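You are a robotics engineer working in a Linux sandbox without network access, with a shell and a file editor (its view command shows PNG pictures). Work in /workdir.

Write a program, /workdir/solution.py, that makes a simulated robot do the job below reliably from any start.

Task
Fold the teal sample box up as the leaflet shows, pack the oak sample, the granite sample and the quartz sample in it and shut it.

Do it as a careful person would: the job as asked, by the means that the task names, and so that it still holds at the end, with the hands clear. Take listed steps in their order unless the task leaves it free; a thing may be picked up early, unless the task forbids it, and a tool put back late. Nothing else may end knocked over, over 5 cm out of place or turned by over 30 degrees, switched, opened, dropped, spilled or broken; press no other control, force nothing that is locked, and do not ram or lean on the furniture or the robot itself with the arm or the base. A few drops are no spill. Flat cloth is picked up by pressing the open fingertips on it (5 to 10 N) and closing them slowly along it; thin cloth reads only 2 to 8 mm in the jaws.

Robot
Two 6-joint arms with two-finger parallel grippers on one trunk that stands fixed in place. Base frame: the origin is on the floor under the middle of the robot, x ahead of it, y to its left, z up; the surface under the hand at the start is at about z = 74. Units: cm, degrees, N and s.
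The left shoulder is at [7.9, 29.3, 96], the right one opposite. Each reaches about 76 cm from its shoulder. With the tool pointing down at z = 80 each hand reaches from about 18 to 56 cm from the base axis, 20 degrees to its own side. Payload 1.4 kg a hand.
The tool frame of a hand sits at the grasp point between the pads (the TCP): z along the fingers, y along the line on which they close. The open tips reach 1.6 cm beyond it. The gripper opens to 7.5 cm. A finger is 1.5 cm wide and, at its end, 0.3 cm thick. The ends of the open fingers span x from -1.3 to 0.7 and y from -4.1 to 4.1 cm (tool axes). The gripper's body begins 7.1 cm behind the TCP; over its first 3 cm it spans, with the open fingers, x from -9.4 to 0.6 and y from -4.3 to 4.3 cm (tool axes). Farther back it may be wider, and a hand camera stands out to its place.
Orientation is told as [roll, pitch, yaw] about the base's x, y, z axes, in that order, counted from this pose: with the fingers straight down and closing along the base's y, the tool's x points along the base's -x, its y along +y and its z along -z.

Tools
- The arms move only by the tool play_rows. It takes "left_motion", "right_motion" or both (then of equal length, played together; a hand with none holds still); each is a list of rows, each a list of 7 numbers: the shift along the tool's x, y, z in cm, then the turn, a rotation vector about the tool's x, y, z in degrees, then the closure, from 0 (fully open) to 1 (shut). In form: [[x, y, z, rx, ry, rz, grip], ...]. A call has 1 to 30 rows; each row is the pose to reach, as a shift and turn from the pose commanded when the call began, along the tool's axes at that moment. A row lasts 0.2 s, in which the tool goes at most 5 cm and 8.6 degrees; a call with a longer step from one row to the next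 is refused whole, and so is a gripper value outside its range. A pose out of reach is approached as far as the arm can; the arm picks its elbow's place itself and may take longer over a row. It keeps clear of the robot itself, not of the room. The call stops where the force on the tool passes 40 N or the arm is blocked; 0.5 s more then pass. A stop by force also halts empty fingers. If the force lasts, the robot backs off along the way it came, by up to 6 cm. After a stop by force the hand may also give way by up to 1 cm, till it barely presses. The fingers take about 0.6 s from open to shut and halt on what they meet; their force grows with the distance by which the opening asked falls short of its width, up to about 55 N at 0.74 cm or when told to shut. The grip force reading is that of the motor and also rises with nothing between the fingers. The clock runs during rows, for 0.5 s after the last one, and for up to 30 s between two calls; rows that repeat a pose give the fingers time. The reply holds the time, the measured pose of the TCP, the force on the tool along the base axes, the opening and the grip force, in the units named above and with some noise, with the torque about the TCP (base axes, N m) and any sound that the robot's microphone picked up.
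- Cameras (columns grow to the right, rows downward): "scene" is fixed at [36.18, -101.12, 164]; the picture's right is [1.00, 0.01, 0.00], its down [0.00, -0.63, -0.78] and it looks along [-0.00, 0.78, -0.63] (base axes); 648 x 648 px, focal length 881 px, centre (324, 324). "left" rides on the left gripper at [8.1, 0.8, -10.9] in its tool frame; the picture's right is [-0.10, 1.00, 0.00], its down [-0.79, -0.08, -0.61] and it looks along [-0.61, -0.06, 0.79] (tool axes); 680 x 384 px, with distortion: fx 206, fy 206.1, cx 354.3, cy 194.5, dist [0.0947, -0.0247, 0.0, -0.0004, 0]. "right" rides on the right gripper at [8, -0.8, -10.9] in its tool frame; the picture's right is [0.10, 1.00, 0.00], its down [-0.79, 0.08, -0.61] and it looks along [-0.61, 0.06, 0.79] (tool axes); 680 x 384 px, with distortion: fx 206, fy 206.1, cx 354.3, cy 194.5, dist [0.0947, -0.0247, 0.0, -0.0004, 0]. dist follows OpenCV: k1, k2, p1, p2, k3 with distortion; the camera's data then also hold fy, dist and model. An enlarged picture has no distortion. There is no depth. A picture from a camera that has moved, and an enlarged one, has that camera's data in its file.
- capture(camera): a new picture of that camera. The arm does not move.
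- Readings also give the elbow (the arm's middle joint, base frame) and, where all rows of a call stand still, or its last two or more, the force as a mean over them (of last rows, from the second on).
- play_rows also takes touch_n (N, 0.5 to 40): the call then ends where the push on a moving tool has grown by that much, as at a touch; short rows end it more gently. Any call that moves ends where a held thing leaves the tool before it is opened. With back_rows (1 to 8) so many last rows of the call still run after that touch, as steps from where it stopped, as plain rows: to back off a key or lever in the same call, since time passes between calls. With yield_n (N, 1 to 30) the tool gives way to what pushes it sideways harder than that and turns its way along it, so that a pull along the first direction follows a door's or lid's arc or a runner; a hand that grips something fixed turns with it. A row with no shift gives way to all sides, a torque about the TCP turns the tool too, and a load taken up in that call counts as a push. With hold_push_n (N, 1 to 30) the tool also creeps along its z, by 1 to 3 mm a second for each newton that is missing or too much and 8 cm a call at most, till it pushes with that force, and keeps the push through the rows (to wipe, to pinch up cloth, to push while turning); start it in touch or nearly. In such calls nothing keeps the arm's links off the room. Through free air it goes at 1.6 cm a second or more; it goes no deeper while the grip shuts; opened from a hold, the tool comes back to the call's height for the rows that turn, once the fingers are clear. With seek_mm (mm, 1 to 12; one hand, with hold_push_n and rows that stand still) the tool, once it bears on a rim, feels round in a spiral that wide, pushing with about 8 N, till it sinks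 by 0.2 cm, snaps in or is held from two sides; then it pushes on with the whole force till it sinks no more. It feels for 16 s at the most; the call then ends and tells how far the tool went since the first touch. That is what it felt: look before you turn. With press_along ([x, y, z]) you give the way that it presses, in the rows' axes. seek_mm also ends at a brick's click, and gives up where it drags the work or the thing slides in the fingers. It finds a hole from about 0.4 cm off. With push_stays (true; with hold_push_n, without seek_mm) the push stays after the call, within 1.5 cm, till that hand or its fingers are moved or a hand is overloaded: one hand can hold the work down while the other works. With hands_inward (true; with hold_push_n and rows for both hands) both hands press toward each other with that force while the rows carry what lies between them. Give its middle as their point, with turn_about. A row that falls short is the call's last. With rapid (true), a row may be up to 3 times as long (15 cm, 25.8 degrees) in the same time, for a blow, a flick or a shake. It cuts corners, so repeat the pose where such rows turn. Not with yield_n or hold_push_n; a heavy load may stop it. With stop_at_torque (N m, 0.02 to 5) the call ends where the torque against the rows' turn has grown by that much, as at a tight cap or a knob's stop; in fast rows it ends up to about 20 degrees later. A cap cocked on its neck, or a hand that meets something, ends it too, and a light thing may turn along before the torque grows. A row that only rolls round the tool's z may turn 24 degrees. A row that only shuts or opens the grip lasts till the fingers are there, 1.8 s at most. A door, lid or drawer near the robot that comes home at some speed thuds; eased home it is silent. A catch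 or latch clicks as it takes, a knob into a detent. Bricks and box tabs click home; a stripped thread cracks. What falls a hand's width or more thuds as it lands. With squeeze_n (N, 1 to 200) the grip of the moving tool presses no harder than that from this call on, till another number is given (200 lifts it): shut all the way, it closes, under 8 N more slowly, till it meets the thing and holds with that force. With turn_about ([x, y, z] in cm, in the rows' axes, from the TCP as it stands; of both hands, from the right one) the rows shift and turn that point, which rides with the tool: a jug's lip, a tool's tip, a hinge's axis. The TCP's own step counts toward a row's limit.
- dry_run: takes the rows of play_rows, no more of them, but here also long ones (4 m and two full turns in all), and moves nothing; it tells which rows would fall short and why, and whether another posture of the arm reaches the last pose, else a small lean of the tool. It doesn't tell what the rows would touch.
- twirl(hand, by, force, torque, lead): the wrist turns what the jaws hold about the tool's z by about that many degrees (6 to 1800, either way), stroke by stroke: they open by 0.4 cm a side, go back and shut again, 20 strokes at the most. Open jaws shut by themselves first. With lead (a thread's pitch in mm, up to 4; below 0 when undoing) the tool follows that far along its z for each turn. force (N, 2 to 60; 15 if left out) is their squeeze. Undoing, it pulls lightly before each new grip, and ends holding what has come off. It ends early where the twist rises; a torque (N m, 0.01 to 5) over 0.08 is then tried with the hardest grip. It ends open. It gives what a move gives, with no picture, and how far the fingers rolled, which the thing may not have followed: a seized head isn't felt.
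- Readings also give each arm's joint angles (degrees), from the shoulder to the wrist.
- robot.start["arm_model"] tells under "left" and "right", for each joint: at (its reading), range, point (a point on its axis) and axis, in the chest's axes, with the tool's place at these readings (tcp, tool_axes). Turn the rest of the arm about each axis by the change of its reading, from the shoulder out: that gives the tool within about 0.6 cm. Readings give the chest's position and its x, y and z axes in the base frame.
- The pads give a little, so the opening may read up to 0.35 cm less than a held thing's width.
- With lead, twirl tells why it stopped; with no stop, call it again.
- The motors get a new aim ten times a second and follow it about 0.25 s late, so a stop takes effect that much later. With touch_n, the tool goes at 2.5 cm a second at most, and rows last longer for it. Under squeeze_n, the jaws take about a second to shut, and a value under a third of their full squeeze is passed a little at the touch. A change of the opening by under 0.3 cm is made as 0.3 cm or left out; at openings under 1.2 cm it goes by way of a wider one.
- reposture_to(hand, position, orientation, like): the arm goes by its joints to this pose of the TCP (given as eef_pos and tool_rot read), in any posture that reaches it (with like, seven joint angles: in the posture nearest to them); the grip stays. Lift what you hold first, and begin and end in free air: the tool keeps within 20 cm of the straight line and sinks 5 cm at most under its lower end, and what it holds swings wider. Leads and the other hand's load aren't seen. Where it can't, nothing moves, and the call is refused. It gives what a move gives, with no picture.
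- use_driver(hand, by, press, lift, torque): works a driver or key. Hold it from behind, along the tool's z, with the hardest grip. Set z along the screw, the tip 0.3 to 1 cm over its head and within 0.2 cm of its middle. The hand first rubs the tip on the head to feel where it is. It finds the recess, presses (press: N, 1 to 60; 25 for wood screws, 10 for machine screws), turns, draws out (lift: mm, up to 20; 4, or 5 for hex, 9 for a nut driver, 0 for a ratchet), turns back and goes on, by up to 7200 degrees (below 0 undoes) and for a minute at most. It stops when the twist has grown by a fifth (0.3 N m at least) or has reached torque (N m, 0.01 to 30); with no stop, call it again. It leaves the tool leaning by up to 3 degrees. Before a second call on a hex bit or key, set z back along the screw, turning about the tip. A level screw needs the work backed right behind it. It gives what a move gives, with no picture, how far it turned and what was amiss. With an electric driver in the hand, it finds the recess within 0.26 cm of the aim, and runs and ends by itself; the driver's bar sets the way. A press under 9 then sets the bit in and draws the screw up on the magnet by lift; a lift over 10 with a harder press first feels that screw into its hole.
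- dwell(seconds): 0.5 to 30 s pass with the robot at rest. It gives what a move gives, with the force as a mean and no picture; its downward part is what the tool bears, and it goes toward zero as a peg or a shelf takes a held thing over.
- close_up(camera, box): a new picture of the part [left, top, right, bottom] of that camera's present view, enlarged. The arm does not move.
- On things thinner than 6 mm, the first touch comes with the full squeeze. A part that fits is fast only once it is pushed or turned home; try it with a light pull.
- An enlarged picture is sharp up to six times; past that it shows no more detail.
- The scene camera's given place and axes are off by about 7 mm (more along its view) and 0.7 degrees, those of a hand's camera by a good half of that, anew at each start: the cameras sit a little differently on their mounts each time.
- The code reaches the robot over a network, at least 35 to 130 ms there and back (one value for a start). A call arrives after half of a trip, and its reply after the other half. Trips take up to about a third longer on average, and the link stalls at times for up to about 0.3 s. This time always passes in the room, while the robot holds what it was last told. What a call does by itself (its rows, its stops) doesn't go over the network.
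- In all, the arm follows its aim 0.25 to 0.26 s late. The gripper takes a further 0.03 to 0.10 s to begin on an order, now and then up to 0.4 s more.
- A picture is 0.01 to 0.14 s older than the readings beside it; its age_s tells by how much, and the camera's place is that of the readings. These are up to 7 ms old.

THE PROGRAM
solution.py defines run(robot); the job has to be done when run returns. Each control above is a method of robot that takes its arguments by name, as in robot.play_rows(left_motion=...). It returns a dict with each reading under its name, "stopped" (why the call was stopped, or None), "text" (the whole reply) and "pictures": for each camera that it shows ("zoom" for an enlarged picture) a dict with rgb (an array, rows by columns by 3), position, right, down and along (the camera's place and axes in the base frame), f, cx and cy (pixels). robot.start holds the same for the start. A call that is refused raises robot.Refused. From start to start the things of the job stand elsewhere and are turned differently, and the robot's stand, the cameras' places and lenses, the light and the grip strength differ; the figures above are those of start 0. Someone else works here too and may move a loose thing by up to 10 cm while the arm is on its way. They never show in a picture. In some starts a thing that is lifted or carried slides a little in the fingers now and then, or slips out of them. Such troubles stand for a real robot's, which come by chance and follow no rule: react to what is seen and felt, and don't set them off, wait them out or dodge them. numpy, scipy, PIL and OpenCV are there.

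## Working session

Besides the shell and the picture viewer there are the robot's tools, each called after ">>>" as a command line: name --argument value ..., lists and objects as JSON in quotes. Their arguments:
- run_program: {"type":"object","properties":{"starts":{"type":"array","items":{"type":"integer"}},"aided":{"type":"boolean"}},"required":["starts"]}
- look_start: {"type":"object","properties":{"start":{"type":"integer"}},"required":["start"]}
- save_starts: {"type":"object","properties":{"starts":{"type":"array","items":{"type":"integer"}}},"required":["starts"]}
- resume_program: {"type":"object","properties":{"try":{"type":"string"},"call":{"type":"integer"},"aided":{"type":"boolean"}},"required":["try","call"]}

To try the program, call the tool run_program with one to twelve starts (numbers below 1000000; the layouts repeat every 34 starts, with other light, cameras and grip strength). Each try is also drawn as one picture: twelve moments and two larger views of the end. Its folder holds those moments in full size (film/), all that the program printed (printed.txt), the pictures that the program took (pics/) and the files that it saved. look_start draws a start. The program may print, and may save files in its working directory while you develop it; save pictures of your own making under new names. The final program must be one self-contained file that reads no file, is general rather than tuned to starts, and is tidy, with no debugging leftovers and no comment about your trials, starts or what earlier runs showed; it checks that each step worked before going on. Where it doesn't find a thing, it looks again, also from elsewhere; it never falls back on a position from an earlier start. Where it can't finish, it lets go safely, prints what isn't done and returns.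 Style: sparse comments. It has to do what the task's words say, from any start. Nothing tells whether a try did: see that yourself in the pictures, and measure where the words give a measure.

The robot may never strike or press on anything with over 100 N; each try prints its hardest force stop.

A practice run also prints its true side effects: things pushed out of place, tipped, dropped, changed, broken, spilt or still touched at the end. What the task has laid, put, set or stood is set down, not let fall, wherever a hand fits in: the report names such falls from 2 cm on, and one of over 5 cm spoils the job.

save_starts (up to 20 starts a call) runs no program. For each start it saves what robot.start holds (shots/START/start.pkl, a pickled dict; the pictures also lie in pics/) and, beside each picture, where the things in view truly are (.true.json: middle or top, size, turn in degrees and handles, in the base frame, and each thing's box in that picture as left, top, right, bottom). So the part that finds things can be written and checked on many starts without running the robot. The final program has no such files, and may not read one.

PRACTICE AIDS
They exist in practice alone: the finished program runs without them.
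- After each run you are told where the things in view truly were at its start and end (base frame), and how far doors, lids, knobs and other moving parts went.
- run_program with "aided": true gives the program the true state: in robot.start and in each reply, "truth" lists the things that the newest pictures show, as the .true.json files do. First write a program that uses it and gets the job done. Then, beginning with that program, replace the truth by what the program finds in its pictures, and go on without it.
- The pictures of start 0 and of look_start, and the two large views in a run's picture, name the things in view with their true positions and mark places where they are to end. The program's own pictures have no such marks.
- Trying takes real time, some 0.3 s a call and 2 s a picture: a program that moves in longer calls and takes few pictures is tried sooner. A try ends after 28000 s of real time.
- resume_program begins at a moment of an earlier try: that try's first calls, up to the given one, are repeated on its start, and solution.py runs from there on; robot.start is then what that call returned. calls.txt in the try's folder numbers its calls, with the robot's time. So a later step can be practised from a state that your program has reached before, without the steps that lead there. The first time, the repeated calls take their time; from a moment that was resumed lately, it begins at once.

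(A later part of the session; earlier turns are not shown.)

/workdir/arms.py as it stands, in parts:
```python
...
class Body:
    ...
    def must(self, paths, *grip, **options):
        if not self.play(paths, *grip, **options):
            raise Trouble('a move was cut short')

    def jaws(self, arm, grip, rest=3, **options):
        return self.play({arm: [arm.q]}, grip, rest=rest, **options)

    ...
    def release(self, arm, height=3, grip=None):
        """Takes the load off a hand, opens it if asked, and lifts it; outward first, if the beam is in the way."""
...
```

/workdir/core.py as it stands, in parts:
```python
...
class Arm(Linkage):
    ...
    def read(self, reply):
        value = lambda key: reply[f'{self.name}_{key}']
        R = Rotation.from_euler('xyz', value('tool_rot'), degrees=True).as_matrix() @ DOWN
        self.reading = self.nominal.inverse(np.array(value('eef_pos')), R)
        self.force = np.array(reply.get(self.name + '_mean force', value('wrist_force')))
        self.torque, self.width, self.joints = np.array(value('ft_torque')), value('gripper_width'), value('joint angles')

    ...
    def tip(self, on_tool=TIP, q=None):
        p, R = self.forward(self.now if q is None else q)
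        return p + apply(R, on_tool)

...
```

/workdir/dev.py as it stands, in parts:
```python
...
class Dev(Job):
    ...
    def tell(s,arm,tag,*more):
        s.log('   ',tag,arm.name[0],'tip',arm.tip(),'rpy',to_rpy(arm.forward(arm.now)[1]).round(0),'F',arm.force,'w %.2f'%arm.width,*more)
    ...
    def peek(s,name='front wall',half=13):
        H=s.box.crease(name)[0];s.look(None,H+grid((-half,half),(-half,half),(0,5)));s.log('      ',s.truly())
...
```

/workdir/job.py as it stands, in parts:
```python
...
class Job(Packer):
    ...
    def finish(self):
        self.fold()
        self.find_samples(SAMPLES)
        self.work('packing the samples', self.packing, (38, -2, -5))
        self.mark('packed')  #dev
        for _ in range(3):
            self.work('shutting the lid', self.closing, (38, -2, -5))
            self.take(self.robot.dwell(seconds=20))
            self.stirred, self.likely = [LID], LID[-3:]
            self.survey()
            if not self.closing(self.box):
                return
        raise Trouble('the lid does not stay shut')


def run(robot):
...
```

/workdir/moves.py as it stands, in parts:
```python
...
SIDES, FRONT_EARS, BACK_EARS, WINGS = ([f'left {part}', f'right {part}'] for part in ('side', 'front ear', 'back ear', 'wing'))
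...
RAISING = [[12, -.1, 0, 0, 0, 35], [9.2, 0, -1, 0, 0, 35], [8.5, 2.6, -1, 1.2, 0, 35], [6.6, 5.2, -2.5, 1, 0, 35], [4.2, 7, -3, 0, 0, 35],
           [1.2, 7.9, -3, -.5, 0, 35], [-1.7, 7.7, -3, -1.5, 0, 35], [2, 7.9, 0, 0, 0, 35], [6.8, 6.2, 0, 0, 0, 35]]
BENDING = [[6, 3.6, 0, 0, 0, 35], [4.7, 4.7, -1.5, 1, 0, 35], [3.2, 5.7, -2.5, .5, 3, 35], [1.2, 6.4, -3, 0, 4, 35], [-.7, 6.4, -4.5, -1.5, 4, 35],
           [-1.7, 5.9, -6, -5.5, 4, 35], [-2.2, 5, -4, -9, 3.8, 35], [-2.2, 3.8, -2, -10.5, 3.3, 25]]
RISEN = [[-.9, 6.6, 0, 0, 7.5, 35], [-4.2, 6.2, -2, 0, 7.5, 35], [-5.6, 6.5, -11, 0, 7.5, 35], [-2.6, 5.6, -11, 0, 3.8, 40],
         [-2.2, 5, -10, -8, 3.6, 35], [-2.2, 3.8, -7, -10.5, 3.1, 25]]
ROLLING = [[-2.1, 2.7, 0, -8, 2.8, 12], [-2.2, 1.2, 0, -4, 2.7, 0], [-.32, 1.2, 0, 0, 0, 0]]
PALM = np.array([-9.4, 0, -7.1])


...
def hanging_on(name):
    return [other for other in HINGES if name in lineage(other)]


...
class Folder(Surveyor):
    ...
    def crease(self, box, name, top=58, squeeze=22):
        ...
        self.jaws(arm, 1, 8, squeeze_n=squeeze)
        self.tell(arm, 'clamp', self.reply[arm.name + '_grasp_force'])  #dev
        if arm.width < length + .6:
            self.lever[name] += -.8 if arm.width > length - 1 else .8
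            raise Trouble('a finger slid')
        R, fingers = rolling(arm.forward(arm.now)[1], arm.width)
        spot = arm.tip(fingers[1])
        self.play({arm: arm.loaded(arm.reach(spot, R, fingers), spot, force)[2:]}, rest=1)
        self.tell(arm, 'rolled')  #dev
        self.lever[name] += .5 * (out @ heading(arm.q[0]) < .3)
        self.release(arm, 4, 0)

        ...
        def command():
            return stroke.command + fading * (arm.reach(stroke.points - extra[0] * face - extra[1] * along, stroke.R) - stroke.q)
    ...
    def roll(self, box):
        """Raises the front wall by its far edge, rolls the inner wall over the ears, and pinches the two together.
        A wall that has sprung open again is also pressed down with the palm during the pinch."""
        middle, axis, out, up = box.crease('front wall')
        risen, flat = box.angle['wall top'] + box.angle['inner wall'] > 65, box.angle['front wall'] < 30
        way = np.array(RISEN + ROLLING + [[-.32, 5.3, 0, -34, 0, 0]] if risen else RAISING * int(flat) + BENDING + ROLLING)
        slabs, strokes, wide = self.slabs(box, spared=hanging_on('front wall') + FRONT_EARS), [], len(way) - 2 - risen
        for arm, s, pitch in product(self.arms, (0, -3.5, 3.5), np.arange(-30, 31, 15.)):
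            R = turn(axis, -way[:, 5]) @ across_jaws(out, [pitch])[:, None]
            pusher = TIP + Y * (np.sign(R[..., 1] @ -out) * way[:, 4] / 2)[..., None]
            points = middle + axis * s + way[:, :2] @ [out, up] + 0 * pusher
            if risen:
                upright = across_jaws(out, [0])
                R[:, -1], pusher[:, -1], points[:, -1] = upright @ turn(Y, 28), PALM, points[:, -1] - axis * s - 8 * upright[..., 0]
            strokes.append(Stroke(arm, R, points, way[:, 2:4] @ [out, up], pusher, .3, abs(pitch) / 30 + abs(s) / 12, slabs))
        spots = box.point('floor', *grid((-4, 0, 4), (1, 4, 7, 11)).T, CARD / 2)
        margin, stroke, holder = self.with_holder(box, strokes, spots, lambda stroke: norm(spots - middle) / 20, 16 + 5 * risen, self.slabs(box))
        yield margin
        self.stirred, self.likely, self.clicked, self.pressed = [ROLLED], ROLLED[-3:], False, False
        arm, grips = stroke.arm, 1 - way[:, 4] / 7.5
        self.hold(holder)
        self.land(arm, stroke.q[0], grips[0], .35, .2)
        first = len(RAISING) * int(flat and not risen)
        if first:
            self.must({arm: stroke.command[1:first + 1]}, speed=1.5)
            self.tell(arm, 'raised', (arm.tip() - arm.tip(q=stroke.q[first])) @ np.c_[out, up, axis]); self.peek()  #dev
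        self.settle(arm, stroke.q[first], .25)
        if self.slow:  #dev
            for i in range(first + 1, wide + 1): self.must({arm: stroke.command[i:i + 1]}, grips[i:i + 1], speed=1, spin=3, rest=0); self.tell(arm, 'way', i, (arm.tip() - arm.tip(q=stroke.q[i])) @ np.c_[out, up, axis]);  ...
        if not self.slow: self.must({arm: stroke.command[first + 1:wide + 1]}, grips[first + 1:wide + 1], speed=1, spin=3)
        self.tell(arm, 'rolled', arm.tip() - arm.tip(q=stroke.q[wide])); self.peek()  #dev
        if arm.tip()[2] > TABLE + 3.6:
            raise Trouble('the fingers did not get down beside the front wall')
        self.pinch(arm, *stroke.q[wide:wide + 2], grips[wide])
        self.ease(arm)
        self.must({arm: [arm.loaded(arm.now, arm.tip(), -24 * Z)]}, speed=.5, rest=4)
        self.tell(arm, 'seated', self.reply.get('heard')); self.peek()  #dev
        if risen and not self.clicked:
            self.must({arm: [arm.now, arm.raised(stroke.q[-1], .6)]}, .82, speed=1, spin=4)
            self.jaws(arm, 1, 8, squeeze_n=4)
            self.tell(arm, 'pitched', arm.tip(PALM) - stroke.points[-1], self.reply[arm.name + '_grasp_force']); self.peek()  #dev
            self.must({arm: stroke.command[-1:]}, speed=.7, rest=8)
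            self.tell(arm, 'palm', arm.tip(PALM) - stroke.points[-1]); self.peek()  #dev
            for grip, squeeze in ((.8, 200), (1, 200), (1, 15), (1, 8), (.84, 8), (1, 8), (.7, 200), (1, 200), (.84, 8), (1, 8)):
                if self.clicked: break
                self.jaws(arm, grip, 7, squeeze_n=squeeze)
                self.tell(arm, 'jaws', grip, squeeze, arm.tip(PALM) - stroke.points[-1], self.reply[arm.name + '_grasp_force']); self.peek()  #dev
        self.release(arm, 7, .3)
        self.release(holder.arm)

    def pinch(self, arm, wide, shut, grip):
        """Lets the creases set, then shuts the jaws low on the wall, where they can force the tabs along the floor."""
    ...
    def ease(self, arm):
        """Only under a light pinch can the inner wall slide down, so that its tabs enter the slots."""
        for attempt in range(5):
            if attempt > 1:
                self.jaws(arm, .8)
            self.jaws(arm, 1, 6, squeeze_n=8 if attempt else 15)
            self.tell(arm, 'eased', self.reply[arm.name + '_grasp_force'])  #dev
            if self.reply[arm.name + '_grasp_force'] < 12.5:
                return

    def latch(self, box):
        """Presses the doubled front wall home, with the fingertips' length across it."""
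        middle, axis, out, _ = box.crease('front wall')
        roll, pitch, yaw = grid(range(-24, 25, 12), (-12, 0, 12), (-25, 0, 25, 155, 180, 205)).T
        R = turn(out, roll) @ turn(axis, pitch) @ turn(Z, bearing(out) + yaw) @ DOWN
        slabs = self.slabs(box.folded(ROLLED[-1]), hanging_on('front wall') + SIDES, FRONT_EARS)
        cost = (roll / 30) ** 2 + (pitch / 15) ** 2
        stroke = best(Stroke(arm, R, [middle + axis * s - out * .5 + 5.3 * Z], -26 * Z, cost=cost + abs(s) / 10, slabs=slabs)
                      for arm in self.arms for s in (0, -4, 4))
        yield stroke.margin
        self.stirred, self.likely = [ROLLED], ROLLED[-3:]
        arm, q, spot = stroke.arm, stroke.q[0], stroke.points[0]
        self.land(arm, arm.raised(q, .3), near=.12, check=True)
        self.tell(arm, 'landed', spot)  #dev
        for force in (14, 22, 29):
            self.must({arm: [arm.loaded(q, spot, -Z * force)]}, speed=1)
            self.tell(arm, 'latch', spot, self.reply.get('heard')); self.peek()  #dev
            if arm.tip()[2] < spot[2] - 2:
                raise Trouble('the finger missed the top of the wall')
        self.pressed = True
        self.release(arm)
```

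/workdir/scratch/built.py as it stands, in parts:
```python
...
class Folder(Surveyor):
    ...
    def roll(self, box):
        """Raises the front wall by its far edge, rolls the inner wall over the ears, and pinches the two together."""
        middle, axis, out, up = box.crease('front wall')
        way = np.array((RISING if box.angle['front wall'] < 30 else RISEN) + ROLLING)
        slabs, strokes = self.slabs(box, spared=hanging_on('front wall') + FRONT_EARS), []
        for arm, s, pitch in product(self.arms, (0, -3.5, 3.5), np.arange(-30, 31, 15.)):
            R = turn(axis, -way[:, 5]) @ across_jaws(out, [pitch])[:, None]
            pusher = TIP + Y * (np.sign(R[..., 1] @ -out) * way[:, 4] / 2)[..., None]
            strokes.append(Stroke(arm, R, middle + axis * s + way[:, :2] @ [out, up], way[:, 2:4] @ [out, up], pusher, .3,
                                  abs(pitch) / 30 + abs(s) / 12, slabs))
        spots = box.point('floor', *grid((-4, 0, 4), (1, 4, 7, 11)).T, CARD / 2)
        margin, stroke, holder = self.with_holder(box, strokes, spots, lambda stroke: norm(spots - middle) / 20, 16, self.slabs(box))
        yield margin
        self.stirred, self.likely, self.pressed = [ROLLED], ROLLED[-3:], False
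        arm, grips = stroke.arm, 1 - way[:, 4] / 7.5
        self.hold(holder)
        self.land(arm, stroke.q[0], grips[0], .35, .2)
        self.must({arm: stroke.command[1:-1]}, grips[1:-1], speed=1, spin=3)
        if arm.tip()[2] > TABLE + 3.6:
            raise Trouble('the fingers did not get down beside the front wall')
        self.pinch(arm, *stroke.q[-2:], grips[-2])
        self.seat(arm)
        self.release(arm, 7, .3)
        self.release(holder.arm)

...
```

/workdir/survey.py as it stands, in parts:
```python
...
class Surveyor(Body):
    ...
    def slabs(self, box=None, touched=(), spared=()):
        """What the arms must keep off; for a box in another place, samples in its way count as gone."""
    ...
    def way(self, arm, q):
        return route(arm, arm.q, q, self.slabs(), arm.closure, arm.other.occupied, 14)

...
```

```bash
cd /workdir; for f in runs/09[0-8]_*/log.txt runs/08[5-9]_*/log.txt; do echo "== $f"; grep -E " (pinch|eased|seated) " $f | sed -E 's/ +/ /g; s/tip.*w //' | tr '\n' ';' ; echo; done 2>/dev/null | grep -v '^$' | paste - - | cut -c1-330; sed -n 1,227p arms.py
```

```text
== runs/090_start119/log.txt	669 pinch l 0.86;671 eased l 0.88 17.5;672 eased l 0.90 11.2;673 seated l 0.92 click, click;
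== runs/090_start120/log.txt	394 pinch r 0.83;396 eased r 0.90 18.2;397 eased r 0.94 7.8;398 seated r 0.94 click, click;
== runs/090_start132/log.txt	609 pinch r 0.85;611 eased r 0.89 18.8;612 eased r 0.92 6.8;613 seated r 0.93 click, click;
== runs/090_start133/log.txt	577 pinch r 0.84;579 eased r 0.90 18.2;580 eased r 0.93 7.4;581 seated r 0.93 click, click;
== runs/091_start2/log.txt	== runs/092_start3/log.txt
== runs/093_start4/log.txt	== runs/094_start102/log.txt
334 pinch r 0.84;336 eased r 0.89 18.7;337 eased r 0.91 7.1;338 seated r 0.94 click, click;	== runs/094_start112/log.txt
409 pinch l 0.84;411 eased l 0.90 18.2;412 eased l 0.90 10.9;413 seated l 0.93 click, click;	== runs/094_start118/log.txt
480 pinch r 0.84;482 eased r 0.90 17.7;483 eased r 0.90 7.4;484 seated r 0.92 click, click;	== runs/094_start119/log.txt
592 pinch l 0.86;594 eased l 0.88 18.0;595 eased l 0.90 10.6;596 seated l 0.92 click, click;	== runs/094_start132/log.txt
420 pinch r 0.83;422 eased r 0.83 41.0;423 eased r 0.83 40.6;425 eased r 1.16 6.9;426 seated r 0.85 None;607 pinch r 0.83;609 eased r 0.88 17.2;610 eased r 0.93 7.9;611 seated r 0.92 None;671 pinch r 0.82;673 eased r 0.88 17.6;674 eased r 0.92 8.5;675 seated r 0.92 None;714 pinch r 0.82;716 eased r 0.88 17.1;717 eased r 0.92 8.2
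444 pinch r 0.84;446 eased r 0.84 39.8;447 eased r 0.84 39.7;449 eased r 0.87 20.7;451 eased r 0.90 8.6;452 seated r 0.93 click, click;	== runs/095_start132/log.txt
444 pinch r 0.84;446 eased r 0.82 40.0;447 eased r 0.82 40.1;449 eased r 1.11 7.9;450 seated r 0.97 None;	== runs/096_start132/log.txt
459 pinch r 0.83;461 eased r 0.87 18.8;462 eased r 0.93 8.1;463 seated r 0.93 None;466 eased r 1.02 10.5;502 pinch r 0.83;504 eased r 0.87 18.2;505 eased r 0.93 8.9;506 seated r 0.93 None;509 eased r 0.99 14.1;510 eased r 1.01 9.9;	== runs/097_start132/log.txt
441 pinch r 1.37;448 pinch r 0.85;450 eased r 0.85 40.7;451 eased r 0.85 40.4;453 eased r 1.00 8.0;454 seated r 1.03 None;	== runs/098_start132/log.txt
459 pinch r 0.83;461 eased r 0.88 16.9;462 eased r 0.93 8.5;463 seated r 0.93 None;	== runs/085_start13/log.txt
298 pinch r 0.83;300 eased r 0.90 18.1;301 eased r 0.91 10.9;302 seated r 0.91 click, click;	== runs/086_start21/log.txt
309 pinch r 0.84;311 eased r 0.88 18.8;312 eased r 0.92 8.0;313 seated r 0.92 click, click;	== runs/087_start36/log.txt
351 pinch r 0.84;353 eased r 0.89 18.9;354 eased r 0.92 6.5;355 seated r 0.94 click, click;	== runs/087_start44/log.txt
399 pinch l 0.86;401 eased l 0.86 38.2;402 eased l 0.86 37.0;403 eased l 0.86 38.2;404 eased l 0.86 37.7;405 eased l 0.86 38.0;406 seated l 0.86 None;	== runs/087_start51/log.txt
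440 pinch l 1.36;448 pinch l 0.85;450 eased l 0.88 17.6;451 eased l 0.92 11.5;452 seated l 0.94 click, click;	== runs/087_start52/log.txt
== runs/088_start44/log.txt	398 pinch l 0.85;400 eased l 0.90 17.6;401 eased l 0.91 11.1;402 seated l 0.91 click, click;
== runs/089_start70/log.txt	355 pinch r 0.84;357 eased r 0.88 19.1;358 eased r 0.92 6.3;359 seated r 0.92 click, click;
== runs/089_start71/log.txt	344 pinch l 0.84;346 eased l 0.90 18.6;347 eased l 0.90 7.5;348 seated l 0.93 None;
== runs/089_start85/log.txt	== runs/089_start86/log.txt
from room import *

# ---- Moving


def leaning(tilts, yaw_step=20):
    """Tool rotations: every yaw, leaning every way by the given angles."""
    leans = [turn(heading(a), t) for t in tilts for a in range(0, 360 if t else 1, 30)]
    return (np.array(leans)[:, None] @ turn(Z, np.arange(0, 360, yaw_step)) @ DOWN).reshape(-1, 3, 3)


def tilt_of(R):
    return np.degrees(np.arccos(np.clip(-R[..., 2, 2], -1, 1)))


def bulge(R, toward, depth):
    """How far the lowest centimetres of the shut fingers stand out from their tip in a direction."""
    points = OUTLINE @ np.swapaxes(R, -1, -2)
    return np.where(points[..., 2] < depth, dot(points, toward[..., None, :]), 0).max(-1)


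class Stroke:
    """The best of many ways to lead a point of the tool along a path; it can be done if margin > 0."""

    def __init__(self, arm, rotations, points, forces=(0, 0, 0), on_tool=TIP, grip=1, cost=0, slabs=(), avoid=None):
        R = rotations if rotations.ndim == 4 else rotations[:, None]
        points = np.asarray(points, float) + np.zeros((len(R), 1, 1))
        q = arm.reach(points, R + np.zeros(points.shape + (3,)), on_tool)
        margin = arm.slack(q).min(-1) / 4
        cost = cost + np.zeros(len(R)) + sum(.35 * np.exp(-(norm(q[:, 0] - tried) / 15) ** 2) for tried in arm.tried)
        merit = lambda margin, cost: np.minimum(margin, 2) + 3 * np.minimum(margin - 1, 0) - cost
        order = np.argsort(-merit(margin, cost))
        self.arm, self.grip, self.points, self.score, self.margin = arm, grip, points[0], -np.inf, min(margin.max(), -1)
        for part in np.array_split(order, len(order) // 60 + 1):
            part = part[(margin[part] > -.5) & (merit(margin[part], cost[part]) > self.score)]
            if not len(part):
                continue
            command, strain = arm.strained(q[part], points[part], np.broadcast_to(forces, points.shape)[part])
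            cost[part] += np.interp(strain.max(-1), [.6, 1, 3], [0, .3, 7])
            told = arm.told(np.stack([q[part], command], 2), grip)
            room = np.min([margin[part], arm.slack(command).min(-1) / 4, trunk_gap(told).min((1, 2)) - .5], 0)
            checks = [lambda left: room_gap(arm.balls(q[part[left]], grip), slabs).min(-1) + .6,
                      lambda left: trunk_gap(arm.shell(q[part[left]], grip)).min(-1) - .2]
            if avoid is not None:
                checks += [lambda left: arm_gap(arm.shell(q[part[left]], grip), avoid[0]).min(-1) - .3,
                           lambda left: arm_gap(told[left], avoid[1]).min((1, 2)) - .7]
            for check in checks:
                left = (room > -.5) & (merit(room, cost[part]) > self.score)
                if left.any():
                    room[left] = np.minimum(room[left], check(left))
            i = np.argmax(np.where(room > -.5, merit(room, cost[part]), -np.inf))
            if merit(room, cost[part])[i] > self.score and room[i] > -.5:
                self.score, self.margin, self.choice = merit(room, cost[part])[i], room[i], part[i]
                self.q, self.points, self.command = q[part[i]], points[part[i]], command[i]
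                self.R, self.swept = arm.forward(self.q)[1], (arm.shell(self.q, grip), told[i])


def best(strokes):
    return max(strokes, key=lambda stroke: stroke.score)


def route(arm, start, goal, slabs, grip, other, effort=0):
    """The least gap and the joint angles of a way through the air, coming down from above."""
    def gaps(q):
        room = room_gap(arm.balls(q, grip), slabs), arm.slack(q) + 7, arm.tip(q=q)[..., 2] - TABLE - 1
        *beam, apart = arm.gaps(q, grip, other)
        return np.min(room, 0), np.minimum(apart, np.min(beam, 0) + .3)

    def clearer(q):
        steps = q + rng.normal(size=(200, 6)) * [3, 3, 4, 5, 5, 10]
        room, apart = gaps(np.linspace(q, steps, 4)[1:])
        safety = np.min([room.min(0), apart.min(0), arm.slack(steps)], 0).clip(None, 2)
        return steps[np.argmax(3 * safety + apart[-1].clip(None, 4) - norm((steps - arm.parked) / [8, 20, 20, 20, 20, 60]))]

    def lifted(clear):
        return [[arm.raised(q, max(TABLE + clear - arm.forward(q)[0][2], 0), grip, other)] for q in (start, goal)]
    found, rng, ends = (-np.inf, None), np.random.default_rng(0), lifted(7)
    tight = gaps(np.array([start, goal]))[1]
    for trial in range(3 + effort):
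        if trial > 2:
            ends = [end + [clearer(end[-1])] * int(gaps(end[-1])[1] < 9) for end in ends]
        first, last = lifted((7, 12, 20)[trial]) if trial < 3 else ends
        for via in ([], [np.r_[arm.parked[:3], last[-1][3:]]], [arm.parked]):
            way = np.array([start, *first, *via, *last[::-1], goal])
            room, apart = gaps(np.linspace(way[:-1], way[1:], 16))
            for near, gap in zip((apart[:, :min(len(first), 2)], apart[:, -min(len(last), 2):]), tight):
                near[:] = (near - min(gap - .3, 0)) * 1.9 / np.clip(gap, .3, 1.9)
            found = max(found, (min(room[:, 1:-1].min(), apart.min()) - .5, way[1:]), key=lambda f: f[0])
            if found[0] > 1:
                return found
    return found


class Body:
    """The robot's two arms and its cameras."""

    def __init__(self, robot):
        self.robot, self.reply, self.clicked = robot, robot.start, False
        self.arms = left, right = Arm('left', robot.start), Arm('right', robot.start)
        left.other, right.other = right, left
        self.scene = View(robot.start['pictures']['scene'])

    def take(self, reply):
        self.reply = reply
        self.clicked |= 'click' in (reply.get('heard') or '')
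        for arm in self.arms:
            arm.read(reply)

    def rows(self, arm, path, grips, speed, spin):
        rows, now = [], np.r_[arm.q, arm.grip if np.ndim(grips) else grips]
        for goal in np.c_[path, np.broadcast_to(grips, len(path))]:
            if rows and np.allclose(goal, now):
                continue
            for count in range(1, 300):
                between = np.linspace(now, goal, count + 1)
                p, R = arm.nominal.forward(between[:, :6] - arm.offset)
                if norm(np.diff(p, axis=0)).max() <= speed and norm(rotvec(np.swapaxes(R[:-1], 1, 2) @ R[1:])).max() <= spin:
                    break
            rows += list(between[1:])
            now = goal
        return rows

    def play(self, paths, grip=None, speed=4., spin=8., rest=2, carrying=False, **options):
        """Leads the arms through lists of joint angles; False if a stop or a limit cut it short."""
        rows = {arm: self.rows(arm, path, arm.grip if grip is None else grip, speed, spin) for arm, path in paths.items()}
        count = max(map(len, rows.values())) + rest
        rows = {arm: np.array(r + r[-1:] * (count - len(r))) for arm, r in rows.items()}
        for first in range(0, count, 30):
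            part, motion = {arm: r[first:first + 30] for arm, r in rows.items()}, {}
            for arm, r in part.items():
                (p0, R0), (p, R) = arm.nominal.forward(arm.order), arm.nominal.forward(r[:, :6] - arm.offset)
                motion[arm.name + '_motion'] = np.c_[(p - p0) @ R0, rotvec(R0.T @ R), r[:, 6].clip(0, 1)].tolist()
            self.take(self.robot.play_rows(**motion, **options))
            stop, text = self.reply['stopped'] or '', self.reply['text']
            for arm, r in part.items():
                arm.order, arm.grip = self.reached(arm, np.r_[[arm.order], r[:, :6] - arm.offset], text), r[-1, 6]
            if not stop and 'short by' not in text:
                continue
            for arm in self.arms:
                arm.unsure = True
                if stop and arm in part or f'({arm.name} hand)' in stop:
                    arm.order = arm.reading
            row = re.search(r'in row (\d+)', text)
            if carrying or not row or 'left the tool' not in text:
                return False
            left = {arm: r[min(first + int(row[1]), count - 1):] for arm, r in rows.items()}
            return self.play({arm: r[:, :6] for arm, r in left.items()}, next(iter(left.values()))[:, 6], speed, spin, 0, **options)
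        return True

    def reached(self, arm, orders, text):
        """Where the command has got to, if a row fell short."""
        short = re.search(r'(\w+) hand .*row (\d+): .*short by ([\d.]+) cm', text)
        if not short:
            return orders[-1]
        before, last = orders[int(short[2]) - 1:][:2]
        step = norm(arm.nominal.forward(last)[0] - arm.nominal.forward(before)[0])
        return last + (before - last) * min(float(short[3]) / (step + .01), 1) * (short[1] == arm.name)

    def must(self, paths, *grip, **options):
        if not self.play(paths, *grip, **options):
            raise Trouble('a move was cut short')

    def jaws(self, arm, grip, rest=3, **options):
        return self.play({arm: [arm.q]}, grip, rest=rest, **options)

    def settle(self, arm, goal, near=.2, **options):
        """Takes up the slack of the joints until the tip stands where it should."""
        for _ in range(4):
            if norm(arm.tip() - arm.tip(q=goal)) > near:
                self.play({arm: [arm.q + np.clip(.8 * (goal - arm.now), -2, 2)]}, **options)

    def bear(self, arm, point, force):
        """Corrects the command until the hand is felt to exert the force at the point."""
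        for _ in range(4):
            error = arm.loaded(arm.now, point, force) - arm.now - arm.give(arm.now, arm.tip(0 * Z), -arm.force, -100 * arm.torque)
            twist = 100 * arm.torque + np.cross(arm.tip(0 * Z) - point, arm.force)
            if norm(twist[:2]) > 20 or norm((arm.force + force)[:2]) > 2:
                self.must({arm: [arm.q + np.clip(error, -4, 4)]})

    def release(self, arm, height=3, grip=None):
        """Takes the load off a hand, opens it if asked, and lifts it; outward first, if the beam is in the way."""
        self.play({arm: [arm.now]}, rest=0)
        if grip is not None:
            self.jaws(arm, grip)
        goal = arm.tip()[2] + height
        for _ in range(5):
            p, R = arm.forward(arm.q)
            way = [arm.inverse(p + 1.5 * X, R)] if "robot's body" in self.reply['text'] else []
            lifted = self.play({arm: way + [arm.raised([arm.q, *way][-1], goal - arm.tip()[2])]}, speed=2, rest=0)
            if not arm.unsure or lifted and norm(arm.tip() - arm.tip(q=arm.q)) < 1.5:
                return
            arm.order = arm.reading

    def anchor(self, arm):
        """Sets the commanded pose anew after a stop has left it in doubt."""
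        if arm.unsure:
            p, R = arm.nominal.forward(arm.order)
            angles = Rotation.from_matrix(R @ DOWN).as_euler('xyz', degrees=True)
            with suppress(self.robot.Refused):
                self.take(self.robot.reposture_to(hand=arm.name, position=p.tolist(), orientation=angles.tolist(), like=arm.joints))
                arm.unsure = False

    def picture(self, arm, window):
        view = View(self.robot.close_up(camera=arm.name if arm else 'scene', box=[int(v) for v in window])['pictures']['zoom'], arm)
        if not arm:
            view.given, view.spread = (self.scene.at, self.scene.R), self.scene.spread
            view.place()
        return view

    def look(self, arm, points, tiles=1):
        """Enlarged pictures of the points, from a hand's camera or, with no arm, the scene's."""
        given = self.robot.start['pictures'][arm.name if arm else 'scene']
        at, R = self.scene.at, self.scene.R
        if arm:
            p, tool = arm.forward(arm.now)
            at, R = p + tool @ arm.mount[0], tool @ arm.mount[1]
        d = (points - at) @ R
        d = d[d[:, 2] > .3 * norm(d)]
        xy = d[:, :2] / d[:, 2:]
        r2, (k1, k2) = dot(xy, xy)[:, None].clip(0, 3), given.get('dist', (0, 0))[:2]
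        size = np.array(given['rgb'].shape[1::-1])
        pixels = np.clip([given['cx'], given['cy']] + given['f'] * xy * (1 + k1 * r2 + k2 * r2 ** 2), 0, size)
        if len(pixels) < 2:
            return []
        parts = np.array_split(pixels[np.argsort(pixels[:, np.ptp(pixels / size, axis=0).argmax()])], tiles)
        cuts = [np.r_[part, following[:1]] for part, following in zip(parts, parts[1:] + parts[-1:])]
        return [self.picture(arm, np.r_[np.maximum(c.min(0) - size / 24, 0), np.minimum(c.max(0) + size / 24, size)]) for c in cuts]
```

```bash
cd /workdir; grep -n -E "^(44[7-9]|45[0-4]) " runs/097_start132/calls.txt | cut -c1-260; grep -A3 -E "seated" runs/089_start71/log.txt | cut -c1-200
```

```text
447:447 689.0 s close_up
448:448 691.4 s play_rows
449:449 691.4 s close_up
450:450 693.4 s play_rows
451:451 695.4 s play_rows
452:452 697.0 s play_rows
453:453 699.3 s play_rows
454:454 704.1 s play_rows
348     seated l tip [39.2  6.1 73.9] rpy [  0. -13.   6.] F [ 1.5 -0.9 15.2] w 0.93 None
349        TRUE [  41.3   -2.  -174. ] ls 92 rs 90 lfe 90 rfe 90 lbe -13 rbe -18 fw 90 wt 80 iw 100
362   seen 0.95 [ 40.7  -1.7 186.2] ls 92(1.0) rs 91(1.0) lfe 93(0.5) rfe 85(0.8) lbe -13(0.9) rbe -18(0.9) fw 89(0.9) wt 79(0.9) iw 101(0.6) TRUE [  41.3   -2.  -174. ] ls 92 rs 90 lfe 90 rfe 90 lbe 
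362 rolling the front wall [('latch', None)] [3.2]
```

```bash
cd /workdir; cat tools/ed.py
cat > scratch/e1.py <<'E'
import re
s=open('/workdir/moves.py').read()
def sub(a,b):
    global s
    assert s.count(a)==1,(a,s.count(a))
    s=s.replace(a,b)
def between(a,b,new):
    global s
    i=s.index(a);j=s.index(b,i);s=s[:i]+new+s[j:]
sub("PALM = np.array([-9.4, 0, -7.1])\n","")
sub('''and pinches the two together.
        A wall that has sprung open again is also pressed down with the palm during the pinch."""''','''and pinches the two together."""''')
sub("way = np.array(RISEN + ROLLING + [[-.32, 5.3, 0, -34, 0, 0]] if risen else RAISING * int(flat) + BENDING + ROLLING)",
    "way = np.array((RISEN if risen else RAISING * int(flat) + BENDING) + ROLLING)")
sub("slabs, strokes, wide = self.slabs(box, spared=hanging_on('front wall') + FRONT_EARS), [], len(way) - 2 - risen",
    "slabs, strokes = self.slabs(box, spared=hanging_on('front wall') + FRONT_EARS), []")
between("            points = middle + axis * s + way[:, :2] @ [out, up] + 0 * pusher","            strokes.append(","            points = middle + axis * s + way[:, :2] @ [out, up]\n")
between("        if self.slow:  #dev","        self.tell(arm, 'rolled'","        self.must({arm: stroke.command[first + 1:-1]}, grips[first + 1:-1], speed=1, spin=3)\n")
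sub("arm.tip() - arm.tip(q=stroke.q[wide])); self.peek()","arm.tip() - arm.tip(q=stroke.q[-2])); self.peek()")
sub("self.pinch(arm, *stroke.q[wide:wide + 2], grips[wide])","self.pinch(arm, *stroke.q[-2:], grips[-2])")
between("        if risen and not self.clicked:","        self.release(arm, 7, .3)","")
between("        for attempt in range(5):\n            if attempt > 1:","    def latch(",'''        for _ in range(3):
            for grip, squeeze in ((1, 15), (1, 8), (1 - (arm.width + .07) / 7.5, 200)):
                self.jaws(arm, grip, 6, squeeze_n=squeeze)
                self.tell(arm, 'eased', self.reply[arm.name + '_grasp_force'])  #dev
                if self.reply[arm.name + '_grasp_force'] < 12.5 and arm.width < .98:
                    return
            self.jaws(arm, .8, squeeze_n=200)
            self.jaws(arm, 1, 6)

''')
open('/workdir/moves.py','w').write(s)
E
python scratch/e1.py; sed -i '/^    slow=0$/d' dev.py; grep -n "def roll" -A62 moves.py; grep -n "closure\|self.width" core.py
```

```text
def sub(path,old,new,count=1):
    s=open(path).read();assert old in s,(path,old);open(path,'w').write(s.replace(old,new,count))
def between(path,a,b,new):
    s=open(path).read();i=s.index(a);j=s.index(b,i) if b else len(s);open(path,'w').write(s[:i]+new+s[j:])
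90:        def rolling(R, width):
91-            """Tool rotations and the inner fingertip's place on the tool, as the jaws roll over it."""
92-            span = np.c_[width - length + length * cosd(fold), length * sind(fold)]
93-            span, R = np.r_[[7.5 * heading(-2.3)[:2]], span], R[..., None, :, :]
94-            tips = TIP - X * np.clip(8 * R[..., 2, :1], -.6, .6) + Y * (np.sign(R[..., 1] @ -out) * (norm(span) / 2 + .1))[..., None]
95-            return turn(axis, bearing(span)) @ R, tips
96-
97-        def on_table(spot):
98-            return min(spot[0], spot[0] + 7.7 * out[0]) - self.edge - 1
99-
100-        def cost(arm, spot):
101-            reach = (spot - arm.shoulder) * [1, 1, 0]
102-            stretched = max(reach @ out - 15, 0) * max(norm(reach) - 41, 0) / 200
103-            return np.tile(np.abs(pitches), 2) / 25 + norm(spot - middle) / 12 + 3 * max(1 - on_table(spot), 0) + stretched
104-        spots = [middle + axis * s - out * (6.95 - length) + Z * CARD / 2 for s in SPOTS[kind(name)]]
105-        spots = [spot for spot in spots if on_table(spot) > -.3]
106-        if not spots:
107-            yield -1
108-        (R, fingers), slabs = rolling(across_jaws(out, pitches), 6.8), self.slabs(box, spared=hanging_on(name))
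109-        steps, inward = [0, 0, *range(7)], np.r_[1.5, 1.5, [0] * 7][:, None]
110-        R, fingers = R[:, steps], fingers[:, steps] + inward * (out @ R[:, steps])
111-        stroke = best(Stroke(arm, R, spot + inward * out, [force * Z] + [force] * 8, fingers, .05, cost(arm, spot), slabs)
112-                      for arm in self.arms for spot in spots)
113-        arm, spot = stroke.arm, stroke.points[-1]
114-        yield min(stroke.margin, on_table(spot))
115-        self.stirred, finger = [any_angle(name, 0, 60)], fingers[stroke.choice, 2]
116-        self.land(arm, stroke.q[0], 0, .15, check=True, squeeze_n=squeeze)
117-        self.tell(arm, 'landed', arm.tip(finger) - spot)  #dev
118-        lever = self.lever.setdefault(name, 1.6 - .7 * out @ heading(arm.q[0]))
119-        self.must({arm: [arm.loaded(stroke.q[0], spot + out * lever, force * Z)]}, speed=1)
120-        self.bear(arm, arm.tip(finger) + out * lever, force)
121-        self.tell(arm, 'bear', arm.tip(finger) - spot, arm.tip(finger * [1, -1, 1]) - spot - out * 7.7, 'cop', (100*arm.torque+np.cross(Z*1.6,arm.force)) @ axis / max(arm.force[2], 1))  #dev
122-        self.jaws(arm, 1, 8, squeeze_n=squeeze)
123-        self.tell(arm, 'clamp', self.reply[arm.name + '_grasp_force'])  #dev
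124-        if arm.width < length + .6:
125-            self.lever[name] += -.8 if arm.width > length - 1 else .8
126-            raise Trouble('a finger slid')
127-        R, fingers = rolling(arm.forward(arm.now)[1], arm.width)
128-        spot = arm.tip(fingers[1])
129-        self.play({arm: arm.loaded(arm.reach(spot, R, fingers), spot, force)[2:]}, rest=1)
130-        self.tell(arm, 'rolled')  #dev
131-        self.lever[name] += .5 * (out @ heading(arm.q[0]) < .3)
132-        self.release(arm, 4, 0)
133-
134-    def sweep(self, box, name, top, dwell=1):
135-        """Bends a started fold far over with one finger, so that it springs back to about upright."""
136-        middle, axis, out, up = box.crease(name)
137-        length, start = PANELS[name][3], box.angle[name]
138-        angle = np.array([start, *[a for a in range(30, 165, 15) if start + 5 < a < top - 5], top])
139-        (along, face), overlap = arc(out, up, angle), np.interp(angle, [45, 90, 120, 150], [.9, 1.4, 1.4, 1])
140-        radius = length - overlap
141-        tips = np.where((angle < 90)[:, None], along * length - np.outer(overlap, up) + out * .5, along * radius[:, None] + face * .45)
142-        tips[:, 2] = np.maximum(tips[:, 2] * (angle != start if start < 55 else 1), -.1)
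143-        slope = np.interp(angle, [60, 90, 170], [10, -5, -88])
144-        moment = crease_moment(name, angle, start) * np.interp(angle, [135, 150, 160], [1, 1.8, 4.4] if kind(name) == 'side' else [1, 1.2, 1.5])
145-        forces = (moment / np.where(angle < 90, length, radius) / sind(angle + slope))[:, None] * arc(-out, up, slope)[0]
146-        tips, forces, angle = np.r_[tips[:1] + out * 1.3, tips], np.r_[[0 * Z], forces], np.r_[start, angle]
147-        lean = -np.degrees(np.arcsin(SWEEPING[:, :, 2] @ out))
148-        usable = (SWEEPING[:, :, 0] @ out < .25) & (lean > -3)
149-        R, cost, slabs = SWEEPING[usable], np.abs(lean[usable] - 14) / 20, self.slabs(box.folded({name: angle}), hanging_on(name))
150-        strokes = [Stroke(arm, R, middle + axis * s + tips, forces, cost=cost + tilt_of(R) / 50 + abs(s) / 10, slabs=slabs)
151-                   for arm in self.arms for s in SPOTS[kind(name)]]
152-        parent = PANELS[name][0]
--
271:    def roll(self, box):
272-        """Raises the front wall by its far edge, rolls the inner wall over the ears, and pinches the two together."""
273-        middle, axis, out, up = box.crease('front wall')
274-        risen, flat = box.angle['wall top'] + box.angle['inner wall'] > 65, box.angle['front wall'] < 30
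275-        way = np.array((RISEN if risen else RAISING * int(flat) + BENDING) + ROLLING)
276-        slabs, strokes = self.slabs(box, spared=hanging_on('front wall') + FRONT_EARS), []
277-        for arm, s, pitch in product(self.arms, (0, -3.5, 3.5), np.arange(-30, 31, 15.)):
278-            R = turn(axis, -way[:, 5]) @ across_jaws(out, [pitch])[:, None]
279-            pusher = TIP + Y * (np.sign(R[..., 1] @ -out) * way[:, 4] / 2)[..., None]
280-            points = middle + axis * s + way[:, :2] @ [out, up]
281-            strokes.append(Stroke(arm, R, points, way[:, 2:4] @ [out, up], pusher, .3, abs(pitch) / 30 + abs(s) / 12, slabs))
282-        spots = box.point('floor', *grid((-4, 0, 4), (1, 4, 7, 11)).T, CARD / 2)
283-        margin, stroke, holder = self.with_holder(box, strokes, spots, lambda stroke: norm(spots - middle) / 20, 16 + 5 * risen, self.slabs(box))
284-        yield margin
285-        self.stirred, self.likely, self.clicked, self.pressed = [ROLLED], ROLLED[-3:], False, False
286-        arm, grips = stroke.arm, 1 - way[:, 4] / 7.5
287-        self.hold(holder)
288-        self.land(arm, stroke.q[0], grips[0], .35, .2)
289-        first = len(RAISING) * int(flat and not risen)
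290-        if first:
291-            self.must({arm: stroke.command[1:first + 1]}, speed=1.5)
292-            self.tell(arm, 'raised', (arm.tip() - arm.tip(q=stroke.q[first])) @ np.c_[out, up, axis]); self.peek()  #dev
293-        self.settle(arm, stroke.q[first], .25)
294-        self.must({arm: stroke.command[first + 1:-1]}, grips[first + 1:-1], speed=1, spin=3)
295-        self.tell(arm, 'rolled', arm.tip() - arm.tip(q=stroke.q[-2])); self.peek()  #dev
296-        if arm.tip()[2] > TABLE + 3.6:
297-            raise Trouble('the fingers did not get down beside the front wall')
298-        self.pinch(arm, *stroke.q[-2:], grips[-2])
299-        self.ease(arm)
300-        self.must({arm: [arm.loaded(arm.now, arm.tip(), -24 * Z)]}, speed=.5, rest=4)
301-        self.tell(arm, 'seated', self.reply.get('heard')); self.peek()  #dev
302-        self.release(arm, 7, .3)
303-        self.release(holder.arm)
304-
305-    def pinch(self, arm, wide, shut, grip):
306-        """Lets the creases set, then shuts the jaws low on the wall, where they can force the tabs along the floor."""
307-        for lower in (0, .3, .5):
308-            self.settle(arm, arm.raised(wide, -lower), .4)
309-            self.take(self.robot.dwell(seconds=8))
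310-            self.tell(arm, 'low', arm.tip() - arm.tip(q=wide)); self.peek()  #dev
311-            self.must({arm: [arm.now + shut - wide]}, 1, speed=1, rest=7)
312-            self.tell(arm, 'pinch'); self.peek()  #dev
313-            if .7 < arm.width < 1.15:
314-                return
315-            self.play({arm: [arm.q + wide - shut]}, grip, speed=1)
316-        raise Trouble('the inner wall did not come down')
317-
318-    def ease(self, arm):
319-        """Only under a light pinch can the inner wall slide down, so that its tabs enter the slots."""
320-        for _ in range(3):
321-            for grip, squeeze in ((1, 15), (1, 8), (1 - (arm.width + .07) / 7.5, 200)):
322-                self.jaws(arm, grip, 6, squeeze_n=squeeze)
323-                self.tell(arm, 'eased', self.reply[arm.name + '_grasp_force'])  #dev
324-                if self.reply[arm.name + '_grasp_force'] < 12.5 and arm.width < .98:
325-                    return
326-            self.jaws(arm, .8, squeeze_n=200)
327-            self.jaws(arm, 1, 6)
328-
329-    def latch(self, box):
330-        """Presses the doubled front wall home, with the fingertips' length across it."""
331-        middle, axis, out, _ = box.crease('front wall')
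332-        roll, pitch, yaw = grid(range(-24, 25, 12), (-12, 0, 12), (-25, 0, 25, 155, 180, 205)).T
333-        R = turn(out, roll) @ turn(axis, pitch) @ turn(Z, bearing(out) + yaw) @ DOWN
201:        self.order, self.grip = self.reading, float(np.clip(1 - self.width / 7.5, 0, 1))
210:    closure = property(lambda self: min(self.grip, 1 - self.width / 7.5))
211:    occupied = property(lambda self: self.told(np.array([self.q, self.now]), self.closure))
219:        self.torque, self.width, self.joints = np.array(value('ft_torque')), value('gripper_width'), value('joint angles')
254:        grip, other = self.closure if grip is None else grip, self.other.occupied if other is None else other
```

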